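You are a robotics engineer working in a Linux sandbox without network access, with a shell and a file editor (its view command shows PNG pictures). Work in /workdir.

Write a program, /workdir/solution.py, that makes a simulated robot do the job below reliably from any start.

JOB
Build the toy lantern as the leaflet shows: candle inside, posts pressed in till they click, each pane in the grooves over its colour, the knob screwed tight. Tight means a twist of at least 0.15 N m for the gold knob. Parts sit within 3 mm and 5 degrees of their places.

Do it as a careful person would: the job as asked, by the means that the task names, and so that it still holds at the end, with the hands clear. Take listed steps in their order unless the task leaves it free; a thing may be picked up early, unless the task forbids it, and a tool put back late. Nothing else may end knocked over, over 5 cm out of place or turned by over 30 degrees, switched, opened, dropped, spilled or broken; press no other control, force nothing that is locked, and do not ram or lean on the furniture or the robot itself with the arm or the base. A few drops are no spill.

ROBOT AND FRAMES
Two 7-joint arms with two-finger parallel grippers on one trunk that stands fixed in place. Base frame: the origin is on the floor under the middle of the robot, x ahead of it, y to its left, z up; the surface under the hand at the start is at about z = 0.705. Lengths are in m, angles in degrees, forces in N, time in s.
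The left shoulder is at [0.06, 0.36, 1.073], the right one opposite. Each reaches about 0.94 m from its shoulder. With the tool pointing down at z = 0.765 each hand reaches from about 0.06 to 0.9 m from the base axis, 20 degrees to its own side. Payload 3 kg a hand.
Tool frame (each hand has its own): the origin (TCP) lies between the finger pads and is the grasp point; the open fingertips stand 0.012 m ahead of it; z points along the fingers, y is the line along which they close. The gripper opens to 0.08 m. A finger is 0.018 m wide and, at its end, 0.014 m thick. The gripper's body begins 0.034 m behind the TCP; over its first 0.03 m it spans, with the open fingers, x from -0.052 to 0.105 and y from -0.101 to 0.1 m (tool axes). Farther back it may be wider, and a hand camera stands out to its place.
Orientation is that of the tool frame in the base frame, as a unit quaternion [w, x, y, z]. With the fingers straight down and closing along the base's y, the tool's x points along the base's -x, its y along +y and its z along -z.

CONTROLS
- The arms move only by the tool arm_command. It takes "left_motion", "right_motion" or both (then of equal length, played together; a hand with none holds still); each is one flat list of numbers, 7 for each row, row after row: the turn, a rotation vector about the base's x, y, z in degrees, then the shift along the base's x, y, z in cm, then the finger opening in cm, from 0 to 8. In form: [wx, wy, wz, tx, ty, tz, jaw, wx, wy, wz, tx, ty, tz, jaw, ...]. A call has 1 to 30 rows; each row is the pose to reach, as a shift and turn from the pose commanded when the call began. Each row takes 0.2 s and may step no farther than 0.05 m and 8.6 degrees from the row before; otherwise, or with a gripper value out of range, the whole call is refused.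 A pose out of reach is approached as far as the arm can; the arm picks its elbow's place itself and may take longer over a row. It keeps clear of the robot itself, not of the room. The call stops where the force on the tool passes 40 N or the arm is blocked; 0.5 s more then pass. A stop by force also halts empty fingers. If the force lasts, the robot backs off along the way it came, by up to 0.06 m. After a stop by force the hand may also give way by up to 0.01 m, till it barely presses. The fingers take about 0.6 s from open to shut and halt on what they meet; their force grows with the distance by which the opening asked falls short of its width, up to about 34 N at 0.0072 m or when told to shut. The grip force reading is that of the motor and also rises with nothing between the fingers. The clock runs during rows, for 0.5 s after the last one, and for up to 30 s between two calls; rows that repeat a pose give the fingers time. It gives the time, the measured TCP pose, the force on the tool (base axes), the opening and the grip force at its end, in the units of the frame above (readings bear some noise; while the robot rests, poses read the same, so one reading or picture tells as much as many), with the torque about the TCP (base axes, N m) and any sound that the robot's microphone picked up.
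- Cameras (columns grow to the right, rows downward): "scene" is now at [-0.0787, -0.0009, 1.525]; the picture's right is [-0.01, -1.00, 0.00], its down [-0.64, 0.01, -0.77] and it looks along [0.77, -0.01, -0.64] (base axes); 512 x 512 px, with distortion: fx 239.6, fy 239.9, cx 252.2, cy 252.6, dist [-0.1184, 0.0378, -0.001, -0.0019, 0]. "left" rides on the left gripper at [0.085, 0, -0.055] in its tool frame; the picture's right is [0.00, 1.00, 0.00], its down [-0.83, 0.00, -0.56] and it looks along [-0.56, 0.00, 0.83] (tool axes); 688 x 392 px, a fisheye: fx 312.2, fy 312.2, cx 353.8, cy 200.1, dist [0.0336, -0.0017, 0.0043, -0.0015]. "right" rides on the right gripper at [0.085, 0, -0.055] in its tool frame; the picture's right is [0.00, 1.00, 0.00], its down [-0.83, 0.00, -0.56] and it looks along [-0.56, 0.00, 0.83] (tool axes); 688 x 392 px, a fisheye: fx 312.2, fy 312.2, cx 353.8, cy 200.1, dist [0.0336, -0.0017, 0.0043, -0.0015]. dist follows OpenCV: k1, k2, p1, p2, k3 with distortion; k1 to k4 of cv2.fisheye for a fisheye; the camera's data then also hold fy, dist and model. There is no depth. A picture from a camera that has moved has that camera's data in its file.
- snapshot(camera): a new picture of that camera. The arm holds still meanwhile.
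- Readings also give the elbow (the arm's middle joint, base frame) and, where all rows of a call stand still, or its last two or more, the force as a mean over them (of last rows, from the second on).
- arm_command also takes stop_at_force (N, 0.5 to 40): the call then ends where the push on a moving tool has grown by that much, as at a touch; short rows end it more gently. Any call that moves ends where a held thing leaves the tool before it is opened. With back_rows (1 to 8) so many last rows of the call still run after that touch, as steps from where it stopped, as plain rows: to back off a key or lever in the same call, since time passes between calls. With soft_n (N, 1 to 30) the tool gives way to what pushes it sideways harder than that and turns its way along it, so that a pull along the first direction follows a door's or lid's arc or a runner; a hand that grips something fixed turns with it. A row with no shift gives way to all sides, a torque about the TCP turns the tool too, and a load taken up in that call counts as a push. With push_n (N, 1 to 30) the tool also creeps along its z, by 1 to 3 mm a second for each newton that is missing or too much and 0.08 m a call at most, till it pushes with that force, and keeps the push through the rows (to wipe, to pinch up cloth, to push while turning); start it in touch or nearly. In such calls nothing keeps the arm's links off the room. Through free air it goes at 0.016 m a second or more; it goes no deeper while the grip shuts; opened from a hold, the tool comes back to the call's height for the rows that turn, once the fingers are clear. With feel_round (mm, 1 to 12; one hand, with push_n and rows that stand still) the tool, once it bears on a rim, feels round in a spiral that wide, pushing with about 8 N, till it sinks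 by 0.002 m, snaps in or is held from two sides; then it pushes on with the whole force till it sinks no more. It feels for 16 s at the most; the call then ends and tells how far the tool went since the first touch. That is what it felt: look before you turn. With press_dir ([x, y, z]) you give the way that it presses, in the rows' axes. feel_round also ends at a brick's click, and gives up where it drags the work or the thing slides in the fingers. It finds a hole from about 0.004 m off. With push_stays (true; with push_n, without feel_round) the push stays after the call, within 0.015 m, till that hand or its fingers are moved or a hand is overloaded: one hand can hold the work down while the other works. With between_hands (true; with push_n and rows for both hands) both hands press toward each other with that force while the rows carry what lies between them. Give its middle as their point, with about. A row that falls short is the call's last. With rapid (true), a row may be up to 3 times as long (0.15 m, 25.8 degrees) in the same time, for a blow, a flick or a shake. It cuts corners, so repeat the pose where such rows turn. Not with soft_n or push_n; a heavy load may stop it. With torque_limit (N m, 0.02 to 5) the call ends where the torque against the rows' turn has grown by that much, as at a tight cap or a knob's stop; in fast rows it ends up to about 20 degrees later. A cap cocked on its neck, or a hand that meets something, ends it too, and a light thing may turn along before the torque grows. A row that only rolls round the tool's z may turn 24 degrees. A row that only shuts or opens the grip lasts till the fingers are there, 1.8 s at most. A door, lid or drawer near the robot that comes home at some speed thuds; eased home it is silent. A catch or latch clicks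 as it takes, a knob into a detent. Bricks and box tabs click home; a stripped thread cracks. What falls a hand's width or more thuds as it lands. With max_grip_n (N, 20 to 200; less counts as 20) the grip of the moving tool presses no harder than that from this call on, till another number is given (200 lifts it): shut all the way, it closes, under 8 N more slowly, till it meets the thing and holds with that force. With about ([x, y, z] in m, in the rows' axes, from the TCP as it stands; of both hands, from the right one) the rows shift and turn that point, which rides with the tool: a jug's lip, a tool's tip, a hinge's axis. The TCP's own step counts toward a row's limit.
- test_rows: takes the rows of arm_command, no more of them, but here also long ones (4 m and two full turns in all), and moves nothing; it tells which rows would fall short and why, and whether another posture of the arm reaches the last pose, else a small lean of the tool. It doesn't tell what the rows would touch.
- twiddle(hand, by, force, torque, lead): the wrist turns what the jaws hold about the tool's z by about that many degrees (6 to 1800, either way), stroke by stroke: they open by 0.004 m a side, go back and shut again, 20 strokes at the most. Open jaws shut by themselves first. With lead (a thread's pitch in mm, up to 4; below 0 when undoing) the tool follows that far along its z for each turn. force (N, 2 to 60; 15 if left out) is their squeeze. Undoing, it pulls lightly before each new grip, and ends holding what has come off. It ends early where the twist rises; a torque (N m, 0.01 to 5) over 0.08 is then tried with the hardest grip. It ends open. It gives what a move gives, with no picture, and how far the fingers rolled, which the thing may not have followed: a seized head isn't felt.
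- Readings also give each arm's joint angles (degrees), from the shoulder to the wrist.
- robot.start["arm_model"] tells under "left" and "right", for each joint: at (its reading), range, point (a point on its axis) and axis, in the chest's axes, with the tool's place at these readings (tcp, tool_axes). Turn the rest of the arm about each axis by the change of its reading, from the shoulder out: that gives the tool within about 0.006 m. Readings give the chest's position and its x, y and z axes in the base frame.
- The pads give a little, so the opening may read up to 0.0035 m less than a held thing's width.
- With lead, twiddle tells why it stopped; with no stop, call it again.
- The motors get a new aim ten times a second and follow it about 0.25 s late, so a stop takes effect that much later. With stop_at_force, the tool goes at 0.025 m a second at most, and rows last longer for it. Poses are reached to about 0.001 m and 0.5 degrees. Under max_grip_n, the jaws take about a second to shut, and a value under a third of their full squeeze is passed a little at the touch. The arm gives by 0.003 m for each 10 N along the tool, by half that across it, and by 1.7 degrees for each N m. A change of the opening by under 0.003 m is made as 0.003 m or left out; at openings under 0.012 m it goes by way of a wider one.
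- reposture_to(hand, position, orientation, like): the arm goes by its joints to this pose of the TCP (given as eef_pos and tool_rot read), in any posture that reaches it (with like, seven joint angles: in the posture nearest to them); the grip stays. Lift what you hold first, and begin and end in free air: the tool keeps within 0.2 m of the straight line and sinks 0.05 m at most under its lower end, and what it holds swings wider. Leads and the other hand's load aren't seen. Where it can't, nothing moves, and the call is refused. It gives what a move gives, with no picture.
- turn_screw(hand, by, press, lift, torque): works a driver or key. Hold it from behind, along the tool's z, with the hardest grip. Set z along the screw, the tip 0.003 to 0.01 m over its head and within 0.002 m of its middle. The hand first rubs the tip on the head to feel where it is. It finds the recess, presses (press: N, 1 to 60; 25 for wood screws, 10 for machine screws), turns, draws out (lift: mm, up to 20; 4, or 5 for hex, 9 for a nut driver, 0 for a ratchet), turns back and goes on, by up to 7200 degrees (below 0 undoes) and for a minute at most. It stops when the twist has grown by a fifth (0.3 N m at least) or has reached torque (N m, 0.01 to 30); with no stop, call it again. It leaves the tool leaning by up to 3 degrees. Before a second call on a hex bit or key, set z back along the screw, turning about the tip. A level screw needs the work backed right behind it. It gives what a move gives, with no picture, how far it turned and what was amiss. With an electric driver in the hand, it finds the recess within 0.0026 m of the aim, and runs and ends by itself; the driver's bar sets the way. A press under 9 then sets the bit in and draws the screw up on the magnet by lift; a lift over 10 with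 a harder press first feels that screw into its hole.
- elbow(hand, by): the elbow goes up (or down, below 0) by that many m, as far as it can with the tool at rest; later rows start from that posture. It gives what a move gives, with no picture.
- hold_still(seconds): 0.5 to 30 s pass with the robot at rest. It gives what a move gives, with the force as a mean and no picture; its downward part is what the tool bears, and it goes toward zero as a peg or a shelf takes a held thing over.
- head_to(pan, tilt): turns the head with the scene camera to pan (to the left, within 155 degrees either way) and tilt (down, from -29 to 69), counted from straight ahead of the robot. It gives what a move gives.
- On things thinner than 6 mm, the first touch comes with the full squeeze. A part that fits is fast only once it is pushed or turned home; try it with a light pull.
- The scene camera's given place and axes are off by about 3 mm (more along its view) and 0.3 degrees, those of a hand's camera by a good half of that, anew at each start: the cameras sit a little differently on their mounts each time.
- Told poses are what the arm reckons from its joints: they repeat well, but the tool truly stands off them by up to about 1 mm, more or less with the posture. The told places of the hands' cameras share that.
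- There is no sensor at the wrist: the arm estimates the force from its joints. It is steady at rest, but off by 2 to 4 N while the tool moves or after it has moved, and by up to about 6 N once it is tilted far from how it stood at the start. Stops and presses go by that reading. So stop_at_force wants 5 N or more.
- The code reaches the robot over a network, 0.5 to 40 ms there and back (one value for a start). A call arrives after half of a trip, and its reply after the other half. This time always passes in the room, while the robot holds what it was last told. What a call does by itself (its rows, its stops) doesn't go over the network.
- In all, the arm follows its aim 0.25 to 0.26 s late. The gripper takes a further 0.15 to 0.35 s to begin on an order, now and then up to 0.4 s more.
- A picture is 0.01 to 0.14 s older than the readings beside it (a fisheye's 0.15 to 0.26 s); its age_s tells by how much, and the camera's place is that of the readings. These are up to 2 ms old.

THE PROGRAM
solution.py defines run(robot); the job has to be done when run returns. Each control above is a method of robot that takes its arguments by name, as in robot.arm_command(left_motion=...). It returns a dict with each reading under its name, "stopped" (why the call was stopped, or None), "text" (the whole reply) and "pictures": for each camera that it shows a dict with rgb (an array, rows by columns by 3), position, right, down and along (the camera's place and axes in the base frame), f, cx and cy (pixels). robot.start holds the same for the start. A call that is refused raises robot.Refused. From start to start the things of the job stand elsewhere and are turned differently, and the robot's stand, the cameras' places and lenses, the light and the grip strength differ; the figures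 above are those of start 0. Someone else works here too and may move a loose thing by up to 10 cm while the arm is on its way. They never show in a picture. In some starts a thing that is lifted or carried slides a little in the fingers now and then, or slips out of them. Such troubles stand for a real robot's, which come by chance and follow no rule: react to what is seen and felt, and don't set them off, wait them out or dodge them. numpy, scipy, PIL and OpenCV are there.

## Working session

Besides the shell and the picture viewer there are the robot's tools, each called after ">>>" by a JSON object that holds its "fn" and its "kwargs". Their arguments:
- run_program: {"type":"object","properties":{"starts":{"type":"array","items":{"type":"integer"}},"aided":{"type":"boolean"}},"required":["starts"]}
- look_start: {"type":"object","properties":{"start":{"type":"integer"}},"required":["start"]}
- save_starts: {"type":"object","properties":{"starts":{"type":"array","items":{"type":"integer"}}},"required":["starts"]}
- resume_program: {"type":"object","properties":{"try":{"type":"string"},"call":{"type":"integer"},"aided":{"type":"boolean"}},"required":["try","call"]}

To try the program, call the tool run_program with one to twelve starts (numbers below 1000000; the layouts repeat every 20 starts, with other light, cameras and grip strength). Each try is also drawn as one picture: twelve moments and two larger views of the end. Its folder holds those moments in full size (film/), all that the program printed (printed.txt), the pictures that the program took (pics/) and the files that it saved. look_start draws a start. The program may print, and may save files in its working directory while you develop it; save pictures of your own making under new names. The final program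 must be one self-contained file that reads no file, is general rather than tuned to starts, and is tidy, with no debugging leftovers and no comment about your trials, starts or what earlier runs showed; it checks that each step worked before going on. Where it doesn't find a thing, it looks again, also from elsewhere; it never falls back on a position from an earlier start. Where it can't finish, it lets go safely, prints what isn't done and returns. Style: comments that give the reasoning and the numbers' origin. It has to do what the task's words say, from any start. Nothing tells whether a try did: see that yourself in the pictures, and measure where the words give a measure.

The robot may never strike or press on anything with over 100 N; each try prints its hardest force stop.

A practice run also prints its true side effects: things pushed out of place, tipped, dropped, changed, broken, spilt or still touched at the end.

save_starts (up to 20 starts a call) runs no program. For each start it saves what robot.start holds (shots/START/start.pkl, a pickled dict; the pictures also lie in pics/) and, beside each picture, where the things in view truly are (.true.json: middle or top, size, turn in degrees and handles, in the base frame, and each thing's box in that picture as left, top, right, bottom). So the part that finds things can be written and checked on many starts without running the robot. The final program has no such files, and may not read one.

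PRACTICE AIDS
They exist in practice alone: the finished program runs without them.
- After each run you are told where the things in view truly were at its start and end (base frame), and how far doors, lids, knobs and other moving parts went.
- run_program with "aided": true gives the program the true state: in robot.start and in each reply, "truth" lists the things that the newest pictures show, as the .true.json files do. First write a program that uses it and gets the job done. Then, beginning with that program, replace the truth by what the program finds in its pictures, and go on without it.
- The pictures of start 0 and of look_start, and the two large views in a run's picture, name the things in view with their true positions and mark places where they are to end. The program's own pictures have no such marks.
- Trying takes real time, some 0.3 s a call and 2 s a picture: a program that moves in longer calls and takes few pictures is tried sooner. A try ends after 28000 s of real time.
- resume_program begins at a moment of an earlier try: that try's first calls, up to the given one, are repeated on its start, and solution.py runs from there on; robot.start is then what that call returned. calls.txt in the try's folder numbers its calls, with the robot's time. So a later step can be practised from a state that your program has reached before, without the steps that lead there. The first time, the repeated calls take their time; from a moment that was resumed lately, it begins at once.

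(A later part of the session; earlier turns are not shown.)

```bash
cd /workdir && sed -n 1,260p src/e_job.py
```

```text
# ---------------------------------------------------------------- the job

class GiveUp(Exception):
    """The job can't be finished; the message says why."""


SURVEY = ((0.46, 0.12), (0.66, 0.12), (0.66, 0.42), (0.46, 0.42))  # mirrored for the right hand
SURVEY_Z = 1.02  # over the leaflet, the tallest thing within reach
PITCH, TURNS = 1.25 * MM, 6  # the knob's thread: 7.5 mm from where it takes to the seat
SETTLE = 3  # rows at rest before a picture, which is up to 0.26 s older than the readings
SLIDE = 25 * MM  # room kept under a carried part, which may have slid down in the fingers unseen


class Job:
    def __init__(self, robot):
        self.hands = [Hand(robot, "left"), Hand(robot, "right")]
        self.scene = Scene()
        self.turned = 0  # how far the knob has run down its thread, in degrees

    # ------------------------------------------------------------ getting about

    def cruise(self, hand, tool):
        """The TCP's height at which the hand, turned like this, and its part clear everything."""
        depth = 18 * MM - (hand_points(0.08) @ tool[2, :3]).min()
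        if hand.holds:
            points = carry(hand.grip, hand.holds.kind.points)
            depth = max(depth, SLIDE + 5 * MM - (points @ tool[2, :3]).min())
        return self.scene.top() + depth

    def fly(self, hand, target, rest=0):
        """Up, across and down. An arm that falls short often gets on from where it stopped."""
        for _ in range(2):
            z = max(self.cruise(hand, hand.now), self.cruise(hand, target))
            corners = [at_height(each, z) for each in (hand.now, target) if each[2, 3] < z - MM]
            if hand.go(*corners, target, rest=rest):
                return True
        hand.unreached.append(target)
        return False

    def park(self, hand, aside=0.42):
        self.fly(hand, tool_at([0.46, aside * hand.side, SURVEY_Z], 0, 15))

    def travel(self, hand, target, rest=SETTLE):
        """Fly to the target with the other hand out of the way."""
        other = self.hands[hand is self.hands[0]]
        aside = max(0.42, target[1, 3] * other.side + 0.32)
        if other.now[1, 3] * other.side < aside - 0.04 or other.now[2, 3] < SURVEY_Z - 0.03:
            self.park(other, aside)
        if not self.fly(hand, target, rest):
            raise FellShort

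    # ------------------------------------------------------------ looking

    def pictures(self, hand, tools):
        """A view from each of these poses that the hand can reach."""
        views = []
        for tool in tools:
            with contextlib.suppress(FellShort):
                self.travel(hand, tool)
                views.append(hand.look())
        return views

    def survey(self, attempt=0):
        """Pictures of the whole table by every empty hand, as (hand, view), each attempt from other places."""
        ahead, aside = ((0, 0), (-0.04, -0.16), (0.06, -0.08))[attempt % 3]
        views = []
        for hand in self.hands[::-1]:
            if not hand.holds:
                hand.jaw = 0.08
                tools = [tool_at([x + ahead, (y + aside) * hand.side, SURVEY_Z], 0, 15) for x, y in SURVEY]
                views += [(hand, view) for view in self.pictures(hand, tools)]
        return views

    def find_lantern(self):
        """Survey the table, from other places if need be, till the lantern is found."""
        for attempt in range(3):
            views = self.survey(attempt)
            if self.scene.find_lantern([view for _, view in views]):
                return views
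        raise GiveUp("the lantern's base is not to be seen")

    def look_again(self, attempt=0):
        views = [view for _, view in self.survey(attempt)]
        self.scene.find_lantern(views)
        self.scene.find_parts(views)

    def begin(self):
        """Find the base, measure on it how each camera sits, then find the parts."""
        views = self.find_lantern()
        for hand in self.hands[::-1]:
            for _ in range(3):
                close = self.pictures(hand, [tool_at(self.scene.base[:3, 3] + 0.14 * UP, yaw * hand.side)
                                             for yaw in (0, 45, -45)])
                base, share = calibrate(hand, close, self.scene.base) if len(close) > 1 else (None, 0)
                if share > 0.7:
                    self.scene.base = base
                    break
                hand.mount = np.zeros(6)
                views = self.find_lantern()
            else:
                raise GiveUp("the cameras could not be checked on the base")
        for hand, view in views:
            view.set_mount(hand.mount)
        self.scene.find_parts([view for _, view in views], fallen_too=False)

    def see_lantern(self, view, shape, shift, others=()):
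        """Update the lantern's pose from a picture. Tells whether it is there."""
        scene = self.scene
        guess = pose([*scene.base[:2, 3], BASE_Z], turn(z=yaw_of(scene.base)))
        base, share = fit(shape, guess, [view], (shift, shift, 1, 0.1, 0.1, shift / 2),
                          (12, 6, 3, 2) if shift > 2 else (4, 2), others)
        if share > 0.45:
            scene.base = base
        return share > 0.45

    def see_grip(self, hand, view):
        """Check how the part lies in the fingers: it may have slid along the pads or swung between them."""
        part, others = hand.holds, self.scene.near(hand.now)
        shape = moved(part.kind.shape, hand.grip)  # so the spreads are along and about the tool's axes
        if part.kind in PANES and not part.by_edges:  # seen edge on, it shows only how it leans sideways
            tool, _ = fit(shape, view.tool, [view], (0.3, 0.2, 0.4, 0.3, 0.2, 0.5), (4, 2), others)
        else:
            tool, share = fit(shape, view.tool, [view], (1.2, 0.4, 1, 0.3, 0.5, part.kind.period > 0), (6, 3, 2), others)
            slid, slid_share = fit(shape, view.tool, [view], (4, 0.4, 6, 0.4, 5, 5 * (part.kind is ROOF)),
                                   (24, 12, 6, 3, 2), others)
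            if slid_share > share + 0.04:
                tool = slid
        hand.grip = inverse(view.tool) @ tool @ hand.grip

    # ------------------------------------------------------------ picking

    def fetch(self, kind, place):
        """Take a part of this kind out of its rack or off the table, and return the hand that holds it."""
        for attempt in range(7):
            parts = [part for part in self.scene.loose if part.kind is kind]
            if parts:
                part, hand, way = self.choose_grasp(parts, place)
                try:
                    if self.sight(hand, part, way) and self.grip(hand, part, way):
                        self.scene.loose.remove(part)
                        hand.rise(24 * MM)
                        return hand
                except FellShort:
                    hand.unreached.append(part.grasp(*way))
                    continue
            self.look_again(attempt)
        raise GiveUp(f"no {kind.name} could be found and picked up")

    def choose_seat(self, hand, part, grip, place, relief):
        """Of the part's turns that look alike in its place, the one easiest for the hand, after its trouble."""
        liked = hand.middle + 110 if part.kind is KNOB else None  # with room for a first stroke
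        above = 35 * MM * part.by_edges * UP  # fingers on a pane's edges stop over the posts
        seats = [place @ pose(rotation=turn(z=yaw)) for yaw in range(0, 360, part.kind.period or 15)]
        return min(((trouble(hand, shifted(self.scene.base @ each @ inverse(grip), above), part.opening, relief, liked), each)
                    for each in seats), key=lambda each: each[0])

    def choose_grasp(self, parts, place):
        """The part, the hand and the way of taking it that are easiest, both where it is and where it goes."""
        at_lantern, seat_trouble, choices = Relief(self.scene.things(), self.scene.base[:3, 3]), {}, []
        for part in parts:
            relief = Relief(self.scene.things(but=part), part.place[:3, 3])
            for hand, way in itertools.product(self.hands, part.ways()):
                tool, alike = part.grasp(*way), (hand, part.fallen, way[1])
                if alike not in seat_trouble:
                    seat_trouble[alike] = self.choose_seat(hand, part, inverse(tool) @ part.place, place, at_lantern)[0]
                # Each hand keeps to its own side, and leaves to the other what that can reach too.
                inward = -hand.side * tool[1, 3]
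                choices.append((trouble(hand, tool, part.opening, relief) + seat_trouble[alike]
                                + 200 * (inward > 0.03) + 100 * inward, part, hand, way))
        return min(choices, key=lambda each: each[0])[1:]

    def sight(self, hand, part, way):
        """Look at the part from aside, then from just over it till two looks agree. False if it is gone."""
        kind, tool = part.kind, part.grasp(*way)
        hand.jaw = part.opening
        if kind is not POST or part.fallen:  # a standing post shows its turn best face on
            tool = pose(tool[:3, 3], turn(z=np.copysign(35, hand.middle - hand.yaw(tool))) @ tool[:3, :3])
        self.travel(hand, backed(tool, self.cruise(hand, tool) + 15 * MM))
        views = []
        for _ in range(4):
            before, others = part.place, self.scene.near(part.place, but=part)
            views = [*views[-1:], hand.look()]
            part.place, _ = refine(kind, before, views, others)
            if fit(kind.shape, part.place, views[-1:], slack(kind, part.place, 0.7, 1), (3, 2), others)[1] < 0.5:
                return False
            change = inverse(before) @ part.place
            if len(views) > 1 and np.linalg.norm(change[:3, 3]) < 5.5 * MM and np.linalg.norm(turn_of(change[:3, :3])) < 6:
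                return True
            over = at_height(part.grasp(*way), part.heights().max() + 27 * MM)  # fingertips clear of it
            if not hand.go(at_height(over, max(hand.now[2, 3], over[2, 3])), over, rest=SETTLE):
                raise FellShort
        return False

    def grip(self, hand, part, way):
        """Sink onto the part under the hand and shut the fingers. False if they miss it."""
        grasp = part.grasp(*way)
        hand.go(at_height(grasp, hand.now[2, 3] - 5 * MM), rest=1)
        hand.sink(shifted(grasp, -5 * MM * part.by_edges * UP), 8, rest=1)  # for a flat pane, down to the table
        if hand.now[2, 3] > grasp[2, 3] + 3 * MM:
            return False
        hand.set_jaw(0)
        if abs(hand.width - part.width) > 3 * MM:
            hand.set_jaw(part.opening)
            return False
        # The pads centre the part between them and turn its flats their way.
        held = inverse(hand.now) @ part.place
        nominal = inverse(grasp) @ part.place
        swing = turn_of(held[:3, :3] @ nominal[:3, :3].T)[1]
        slide = (held @ inverse(nominal))[:3, 3] * [1, 0, 1]
        hand.holds, hand.grip = part, pose(slide, turn(y=swing)) @ nominal
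        return True

    def put_back(self, hand):
        """Set the part down where it was taken, so that it stands straight again."""
        part, tool = hand.holds, hand.holds.place @ inverse(hand.grip)
        self.travel(hand, shifted(tool, (SLIDE + 20 * MM) * UP))
        hand.sink(shifted(tool, -2 * MM * UP), 8)
        self.let_go(hand)
        self.scene.loose.append(part)

    def let_go(self, hand):
        """Open in two steps, so as not to flick the part, and draw the fingers off it."""
        part, hand.holds = hand.holds, None
        hand.set_jaw(min(hand.width + 5 * MM, 0.08))
        hand.set_jaw(part.opening)
        hand.rise(max(part.kind.top - part.kind.grasp, 0) + 22 * MM, rest=SETTLE)

    # ------------------------------------------------------------ putting in

    def aim(self, hand, place):
        """Bring the part over its seat, measuring the lantern and the grip on the way.

        Returns the tool's pose with the part seated."""
        part, kind, scene = hand.holds, hand.holds.kind, self.scene
        broad = kind is ROOF or part.by_edges  # it hides what lies under it, so it is held aside at first
        for _ in range(5):
            _, chosen = self.choose_seat(hand, part, hand.grip, place, Relief(scene.things(), scene.base[:3, 3]))

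            def seated():
                return scene.base @ chosen @ inverse(hand.grip)

            high = backed(seated(), self.cruise(hand, seated()))
            aside = high[:3, 1] * np.sign(-high[:3, 1] @ hand.outward(high))
            views = self.pictures(hand, [shifted(high, 0.16 * broad * aside)])
            if not views:
                hand.unreached.append(high)
                continue
            self.see_grip(hand, views[0])
            if not self.see_lantern(views[0], scene.lantern, 6, hand.load()):
                self.find_lantern()
                continue
            hover = shifted(seated(), (kind.entry + SLIDE) * UP)
            if not hand.go(at_height(hover, max(hover[2, 3], hand.now[2, 3])), hover, rest=SETTLE):
                hand.unreached.append(hover)
                continue
            view = hand.look()
            self.see_grip(hand, view)
            if broad or self.see_lantern(view, scene.lantern, 2, hand.load()):
```

```bash
cd /workdir && sed -n 261,490p src/e_job.py; cat dev/hooks.py dev/build.sh dev/brief.py dev/resume.py dev/knobtruth.py
```

```text
                return seated()
        raise GiveUp(f"the {kind.name} could not be brought over its place")

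    def enter(self, hand, seated):
        """Start the part into its hole or grooves or onto the rod, feeling for it if it is blocked."""
        kind, rim = hand.holds.kind, seated[2, 3] + hand.holds.kind.entry
        hand.clicked, self.turned = False, 0
        over = at_height(seated, rim + 2.5 * MM)
        # The joints settle up to 0.5 mm off, so the aim is mended just over the rim.
        free = hand.sink(over, 8, rest=2) and (apart(hand.now, over) < 0.4 * MM or hand.sink(over, rest=2))
        if free:
            hand.sink(at_height(seated, rim - min(kind.entry + 3 * MM, 14 * MM)))
        # The knob's thread takes it 3.5 mm down the rod; the touch tells the height to 1.5 mm.
        touch = hand.now[2, 3]
        if hand.clicked or rim - touch > (2 if kind is KNOB else 3) * MM:
            return True
        hand.play([hand.now] * 3, push_n=8, feel_round=3)
        return hand.clicked or touch - hand.now[2, 3] > 2.8 * MM

    def press_home(self, hand, seated):
        """Take a part that has entered the rest of the way down. Tells whether it may be let go."""
        part, kind = hand.holds, hand.holds.kind
        if kind is KNOB:
            self.start_thread(hand, seated)
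            return True
        # The rod's tip would meet the gripper before the bead is home: it slides the last 8 mm itself.
        end = seated[2, 3] + (8 * MM if kind is BEAD else -3 * MM)
        if hand.now[2, 3] > end + 5 * MM and not hand.clicked:
            hand.sink(at_height(hand.now, end), 8)
        if kind is POST:
            for force in (12, 20, 30, 38):
                if not hand.clicked:
                    hand.play([hand.now] * 8, push_n=force)
            return hand.clicked
        if hand.now[2, 3] > end + 5 * MM and not part.by_edges:
            hand.play([hand.now] * 10, push_n=10)
        return True

    def holds_fast(self, hand, seated):
        """Try a post or the knob with a light pull of 5 mm. If the lantern comes along, it is set down again."""
        kind, scene = hand.holds.kind, self.scene
        if kind is KNOB:
            self.start_thread(hand, seated)
        start = hand.now
        hand.rise(5 * MM + max(hand.force[2], 0) * 0.5 * MM, rest=SETTLE)  # a push has bent the arm by 0.5 mm/N
        if kind not in (POST, KNOB):
            return False
        shape = scene.lantern if kind is POST else moved(ROOF.shape, seat(0, 0, 100))
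        found, share = fit(shape, shifted(scene.base, 2 * MM * UP), [hand.look()], (2, 2, 3, 1, 1, 15), others=hand.load())
        if (found @ inverse(scene.base) @ start)[2, 3] - start[2, 3] < 2 * MM and share > 0.4:
            return False
        hand.sink(shifted(start, -2 * MM * UP))
        return True

    def put_in(self, hand, place):
        """Two tries at getting the part home. If it won't go, it is put back to be taken anew."""
        for _ in range(2):
            seated = self.aim(hand, place)
            if (self.enter(hand, seated) and self.press_home(hand, seated)) or self.holds_fast(hand, seated):
                return True
        self.put_back(hand)
        return False

    def take_again(self, kind, place):
        """Grip, with the tool upright, a part that stands at this place in the lantern but isn't home."""
        scene = self.scene
        part, relief = Part(kind, scene.base @ place), Relief(scene.things(), scene.base[:3, 3])
        hand, way = min(((hand, way) for hand in self.hands for way in part.ways() if way[1] == 0),
                        key=lambda each: trouble(each[0], part.grasp(*each[1]), part.opening, relief))
        hand.jaw = part.opening
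        self.travel(hand, at_height(part.grasp(*way), part.heights().max() + 32 * MM))
        self.see_lantern(hand.look(), scene.lantern + moved(kind.shape, place), 3)
        part.place = scene.base @ place
        if not self.grip(hand, part, way):
            raise Slipped(hand)
        return hand

    # ------------------------------------------------------------ the knob

    def start_thread(self, hand, seated):
        """Centre the knob on the rod and give it a first 40 degrees."""
        hand.go(at_height(seated, hand.now[2, 3]), push_n=6)
        self.turned -= hand.roll(-40, 8, push_n=6)

    def screw(self, hand):
        """Run the knob down its thread in strokes of the wrist, and tighten it. Tells whether it is tight.

        A push keeps the light lantern from turning along (each newton is good for 0.02 N m) but
        takes from the pads' hold on the knob, so several are tried."""
        seated = hand.now[:3, 3] - (TURNS - self.turned / 360) * PITCH * UP
        first, level, pushes = len(hand.twists) - 3, None, itertools.cycle((11, 14, 9))
        while self.turned < (TURNS + 2.5) * 360:
            before = hand.yaw(hand.now)
            room, free = before - hand.middle + 145, TURNS * 360 - 25 - self.turned
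            tight = False
            if room < 35:
                self.regrip(hand, seated + max(TURNS - self.turned / 360, 0) * PITCH * UP)
                continue
            if free > 5:
                hand.roll(-min(room, free), push_n=6)
            else:
                level = np.median(hand.twists[first:]) if level is None else level  # while it still ran freely
                tight = self.tighten(hand, level, next(pushes))
            self.turned += max(before - hand.yaw(hand.now), 5)
            if tight and self.turned > TURNS * 360 + 25:
                hand.play([pose(hand.now[:3, 3], turn(z=3) @ hand.now[:3, :3])] * 6, push_n=6)  # take the strain off
                return True
        return False

    def regrip(self, hand, middle):
        """Open, turn the wrist back as far as it goes and take the knob again."""
        knob, hand.holds = hand.holds, None
        hand.set_jaw(knob.opening)
        hand.go(tool_at(middle + 6 * MM * UP, hand.yaw(hand.now)))  # a push leaves the arm's aim some mm deeper
        hand.roll(hand.middle + 145 - hand.yaw(hand.now))
        hand.go(tool_at(middle, hand.middle + 145))
        hand.holds = knob
        hand.set_jaw(0)

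    @staticmethod
    def tighten(hand, level, push):
        """Turn on by 15 degrees, and tell whether the knob holds against the twist asked for.

        Each move shifts the twist's reading by chance, by some 0.08 N m. So a high reading is
        followed by small steps, and the mean of eight must lie 0.21 N m over the free-running
        level: the 0.15 N m asked for and twice the mean's scatter."""
        for count in range(1, 9):
            hand.play([pose(hand.now[:3, 3], turn(z=-(2 if count > 1 else 15) * share) @ hand.now[:3, :3])
                       for share in (0.5, 1, 1)], push_n=push)
            if np.mean(hand.twists[-count:]) - level < 0.09 + 0.12 * count / 8:
                return False
        return True

    # ------------------------------------------------------------ checking

    def inspect(self, hand, kind, place):
        """How high the part stands over its seat, or None if it isn't there, seen from up to three sides."""
        scene = self.scene
        seat_now = scene.base @ place
        x, y = (seat_now - scene.base)[:2, 3]
        # A pane has been seen edge on so far: it is looked at from across the lantern.
        yaws = np.degrees(np.arctan2(y, x)) + np.array([-40, 40]) if kind in PANES else hand.middle + np.array([0, 90])
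        height = max(seat_now[2, 3] + kind.top + 42 * MM, self.cruise(hand, tool_at(UP, 0)))
        liked = (hand.yaw(hand.now) + hand.middle) / 2
        tools = sorted((tool_at([*seat_now[:2, 3], height], yaw) for yaw in yaws), key=lambda each: abs(hand.yaw(each) - liked))
        for tool in [None] * (kind not in PANES) + tools:
            for view in [hand.look()] if tool is None else self.pictures(hand, [tool]):
                self.see_lantern(view, scene.lantern + moved(kind.shape, place), 3)
                want, fits = scene.base @ place, []
                for gap in np.arange(0, kind.entry + MM, 7 * MM):
                    if not fits or fits[0][1] < 0.8:
                        fits.append(fit(kind.shape, shifted(want, gap * UP), [view], (0.5, 0.5, 3, 0.3, 0.3, 0.3),
                                        others=scene.near(want)))
                found, share = max(fits, key=lambda each: each[1] + 0.1 * (each is fits[0]))
                if share > 0.5 and apart(found, want) < 3 * MM:
                    return found[2, 3] - want[2, 3]
        return None

    def see_home(self, hand, kind, place, done):
        """Check the part that was let go, and press or screw it on if need be. False if it isn't there.

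        done: whether the work on it ended well."""
        for _ in range(3):
            gap = self.inspect(hand, kind, place)
            if gap is None:
                return kind is POST and hand.clicked
            if done and gap < 2.5 * MM:
                return True
            hand = self.take_again(kind, shifted(place, max(gap, 0) * UP))
            if kind is KNOB:
                self.turned = min(self.turned, (TURNS + 1.5 - gap / PITCH) * 360)  # the gap is known to 1.5 turns
                done = self.screw(hand)
            else:
                hand.clicked, done = False, True
                hand.play([hand.now] * 3, push_n=10, feel_round=3)
                self.press_home(hand, self.scene.base @ place @ inverse(hand.grip))
            self.let_go(hand)
        raise GiveUp(f"the {kind.name} is in its place, but won't go home")

    def build_in(self, kind, place):
        """Fetch a part of this kind and put it into its place, till it is seen to sit there."""
        for _ in range(6):
            try:
                hand = self.fetch(kind, place)
                if not self.put_in(hand, place):
                    continue
                # A leaning hand can't screw: it lets go, and the knob is taken again.
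                done = kind is not KNOB or (tilt_of(hand.now) > 178 and self.screw(hand))
                self.let_go(hand)
            except Slipped as slip:
                hand, done = slip.args[0], kind not in (POST, KNOB)
                hand.clicked = False
                hand.set_jaw(min(kind.width + 18 * MM, 0.08))
                if apart(hand.now, self.scene.base @ place) > 30 * MM:  # else it may have dropped into its place
                    self.look_again()
                    continue
            with contextlib.suppress(Slipped):
                if self.see_home(hand, kind, place, done):
                    self.scene.add(kind, place)
                    return
            self.look_again()
        raise GiveUp(f"the {kind.name} doesn't stay in the fingers or won't go into its place")

    def build(self):
        self.begin()
        while self.scene.todo:
            self.build_in(*self.scene.next_step())

    def clear_away(self):
        """Put down what is still held, and take both hands away."""
        for hand in self.hands:
            with contextlib.suppress(FellShort, Slipped):
                if hand.holds:
                    self.put_back(hand)
            self.park(hand)


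def run(robot):
    job = Job(robot)
    try:
        job.build()
        print("The lantern is built and its knob is tight.")
    except (GiveUp, FellShort, robot.Refused) as reason:
        missing = ", ".join(kind.name for kind, _ in job.scene.todo)
        print(f"Not finished: {reason}. Not built in: {missing}.")
    job.clear_away()


# ======== dev hooks
import time as _time, json as _json, sys as _sys
_log = open('log.txt', 'w')
_state = {'pic': 0, 'calls': -2, 'quiet': 0}
def LOG(*a):
    _log.write(' '.join(str(x) for x in a) + '\n'); _log.flush()
np.set_printoptions(suppress=True, linewidth=200)
def p6(T):
    R = T[:3, :3] if T[2, 2] > -0.5 else T[:3, :3] @ DOWN
    if abs(T[2, 1]) > .8: R = T[:3, :3] @ turn(x=-90)
    return '[' + ' '.join(f'{x:.1f}' for x in np.r_[T[:3, 3]*1000, turn_of(R @ turn(z=-yaw_of(R)))[:2], yaw_of(R)]) + ']'
_take_in = Hand.take_in
_known = ('t:', 'left_', 'right_', 'left joints', 'right joints', 'chest', 'head pan', 'stop')
_last = {}
_TN = {'candle': 'toy candle', 'post': 'lantern post', 'red pane': 'red picture pane', 'yellow pane': 'yellow picture pane', 'square roof': 'square lantern roof', 'bead': 'green lantern bead', 'round roof': 'round lantern roof', 'knob': 'gold knob'}
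def _take(self, reply):
    try:
        return _take_in(self, reply)
    finally:
        if reply is not _last.get(self.name):
            _last[self.name] = reply
            _state['calls'] += 1
            extra = [l for l in reply['text'].split('\n') if l and not l.startswith(_known)]
            tr = ''
            if self.holds and 'truth' in reply:
                c = [o for o in reply['truth'] if o['name'] == _TN[self.holds.kind.name]]
                if c:
                    o = min(c, key=lambda o: np.linalg.norm(np.array(o['centre']) - self.now[:3, 3]))
                    tr = f"T{np.round(carry(inverse(self.now), o['centre'])*1000).astype(int).tolist()} tilt {o['tilt']}"
            LOG(f"    c{_state['calls']} t{reply['t']:.0f}", self.name[0], p6(self.now), 'F', *reply[self.name+'_ft_force'], 'Tz', reply[self.name+'_torque'][2], 'w', round(self.width*1000, 1), (reply['stopped'] or '').split('; the comm')[0].replace('the force on the tool changed by as much as was asked','TOUCH').replace('stopped in ',''), extra or '', tr)
            if 'truth' in reply:
                with open('truth.txt', 'a') as f: f.write(_json.dumps([_state['calls'], [(o['name'], o.get('centre'), o.get('yaw'), o.get('tilt')) for o in reply['truth']]]) + '\n')
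Hand.take_in = _take
_look = Hand.look
def _lk(self):
    v = _look(self); _state['pic'] += 1; _state['calls'] += 1; v.number = _state['pic']
    with open('views.txt', 'a') as f: f.write(_json.dumps([v.number, self.name, self.width, list(self.mount)]) + '\n')
    return v
Hand.look = _lk
_fit = fit
def fit(shape, guess, views, spread, *a, **k):
    r = _fit(shape, guess, views, spread, *a, **k)
    who = _sys._getframe(1).f_code.co_name
    if not _state['quiet'] and who not in ('calibrate', '<listcomp>', 'refine'):
        LOG('   fit', who, [getattr(v, 'number', 0) for v in views], p6(r[0]), 'd', p6(inverse(guess) @ r[0]), f'{r[1]:.2f}')
        with open('fits.txt', 'a') as f: f.write(_json.dumps([who, [getattr(v, 'number', 0) for v in views], guess.tolist(), r[0].tolist(), r[1]]) + '\n')
    return r
_refine = refine
def refine(kind, guess, views, *a, **k):
    r = _refine(kind, guess, views, *a, **k)
    if not _state['quiet']: LOG('   refine', kind.name, [v.number for v in views], p6(r[0]), 'd', p6(inverse(guess) @ r[0]), f'{r[1]:.2f}')
    return r
import pickle as _pickle, base64 as _b64
_KINDS = {k.name: k for k in (CANDLE, POST, RED_PANE, YELLOW_PANE, ROOF, BEAD, ROUND_ROOF, KNOB)}
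def _dump(job, name):
    s = job.scene
    d = dict(base=s.base, built=[i for i, st in enumerate(STEPS) if not any(st[1] is t[1] for t in s.todo)], loose=[(p.kind.name, p.place) for p in s.loose], trays={k: v[0][1] for k, v in s.trays.items()},
             hands=[dict(mount=h.mount, jaw=h.jaw, holds=h.holds and (h.holds.kind.name, h.holds.place), grip=h.grip) for h in job.hands])
    with open('states.txt', 'a') as f: f.write(f"{_state['calls']} {name} {_b64.b64encode(_pickle.dumps(d)).decode()}\n")
def _restore(job, text):
    d = _pickle.loads(_b64.b64decode(text)); s = job.scene
    s.base = d['base']
    for i in (range(d['built']) if isinstance(d['built'], int) else d['built']): s.add(*STEPS[i])
    s.loose = [Part(_KINDS[n], p) for n, p in d['loose']]
    s.trays = {k: placed((PANE_TRAY, POST_TRAY)[k], v) for k, v in d['trays'].items()}
    for h, e in zip(job.hands, d['hands']):
        h.mount, h.jaw, h.holds, h.grip = e['mount'], e['jaw'], e['holds'] and Part(_KINDS[e['holds'][0]], e['holds'][1]), e['grip']
def _wrap(cls, name, quiet=False, after=None):
    f = getattr(cls, name)
    def g(self, *a, **k):
        LOG('>', name, *[getattr(x, 'name', None) or getattr(getattr(x, 'kind', None), 'name', '') for x in a])
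        _state['quiet'] += quiet
        if name in ('build_in', 'aim', 'enter', 'screw'): _dump(self, name)
        try: r = f(self, *a, **k)
        finally: _state['quiet'] -= quiet
        if isinstance(r, (bool, np.bool_, float, str)) or after or name == 'inspect': LOG('<', name, round(r*1000, 1) if isinstance(r, float) else r if isinstance(r, (bool, np.bool_, str)) else '', after(self) if after else '')
        return r
    setattr(cls, name, g)
_wrap(Scene, 'find_lantern', True, lambda s: p6(s.base) if s.base is not None else '')
_wrap(Scene, 'find_parts', True, lambda s: ' '.join(p.kind.name + p6(p.place) + ('FALLEN' if p.fallen else '') for p in s.loose) + f' trays {len(s.trays)}')
for _n in [n for n, v in vars(Job).items() if callable(v) and not n.startswith('_') and not isinstance(v, staticmethod) and n not in ('cruise', 'travel', 'fly', 'park', 'see_lantern', 'see_grip', 'tighten', 'pictures', 'choose_grasp', 'choose_seat', 'put_in', 'look_again', 'start_thread')]:
    _wrap(Job, _n)
_calibrate = calibrate
def calibrate(hand, *a):
    r = _calibrate(hand, *a); LOG('   calibrated', hand.name, p6(r[0]), round(r[1], 2), np.round(hand.mount * [1e3, 1e3, 1e3, 1, 1, 1], 2)); return r
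#!/bin/bash
cd /workdir
if [ "$1" = final ]; then cat src/*.py > solution.py; else cat src/*.py dev/hooks.py $1 > solution.py; fi
python3 -m py_compile solution.py
# one line per step: grip truth, fits, stops
import sys,re
for run in [a for a in sys.argv[1:] if a!='-q']:
    print('==',run)
    steps=open(f'/workdir/runs/{run}/log.txt').read().split('> build_in ')[1:]
    for s in steps:
        name=s.split('\n')[0].strip()
        T=re.findall(r'T\[(.*?)\] tilt (\d+)',s)
        seq=[]
        for t,k in T:
            v=[int(x) for x in t.split(',')]
            if not seq or max(abs(a-b) for a,b in zip(v,seq[-1][0]))>1 or abs(int(k)-seq[-1][1])>1: seq.append((v,int(k)))
        ev=[l[2:].strip()[:24].replace('inspect ','') for l in s.split('\n') if l.startswith('<') and (' False' in l or 'inspect' in l or 'holds_fast' in l)]
        if 'first touch' in s: ev.append('FEEL')
        if '> survey' in s: ev.append('SURVEY')
        if '> put_back' in s: ev.append('PUTBACK')
        if re.search(r'w 0\.\d',s): ev.append('SLIP')
        if 'out of reach' in s: ev.append('REACH')
        ev+=re.findall(r"heard: [^']*",s)
        ref=re.findall(r'refine .* (\d\.\d\d)\n',s)
        ev=[e for e in ev if e!='heard: snap']
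        if '-q' in sys.argv and len(seq)<=2 and len(ev)==1 and re.match(r'-?[01]\.',ev[0]) and min(map(float,ref))>.6: continue
        print(f'{name:12s}',' '.join(ref),'|',' '.join(f'{v}{k}'.replace(' ','') for v,k in seq)[:110],'|',', '.join(ev)[:150])
# usage: resume.py run call  -> builds solution.py that goes on from the state saved at that call (build_in states)
import sys,subprocess
run,call=sys.argv[1:3]
L=[l.split() for l in open(f'/workdir/runs/{run}/states.txt')]
print([(l[0],l[1]) for l in L if l[1]=='build_in'])
l=[l for l in L if l[0]==call][0]
extra=open(sys.argv[3]).read() if len(sys.argv)>3 else ''
open('/workdir/dev/r.py','w').write(f"\nJob.begin = lambda self: _restore(self, {l[2]!r})\n_STATE = {l[2]!r}\n"+extra)
subprocess.run(['/workdir/dev/build.sh','dev/r.py'])
import sys,json,re
run=sys.argv[1]; n=int(sys.argv[2])
T={}
for l in open(f'/workdir/runs/{run}/truth.txt'):
    c,t=json.loads(l); T[c]={o[0]:o for o in t}
for l in open(f'/workdir/runs/{run}/log.txt').readlines()[-n:]:
    m=re.match(r'\s+c(\d+) t\d+ \w \[(.*?)\] F (.*?) Tz (\S+) w (\S+)(.*?)(T\[|$)',l)
    if m:
        t=T.get(int(m[1]),{})
        g=lambda k: t[k][2] if k in t else None
        k,r=g('gold knob'),g('square lantern roof')
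        print(m[1],m[2].split()[2],m[2].split()[5],'Fz',m[3].split()[2],'Tz',m[4],'w',m[5],'knob',k,'roof',r,'rel',(k-r)%360 if None not in (k,r) else '',m[6].strip())
```

```bash
cd /workdir && dev/build.sh dev/none.py && nproc
```

```text
2
```

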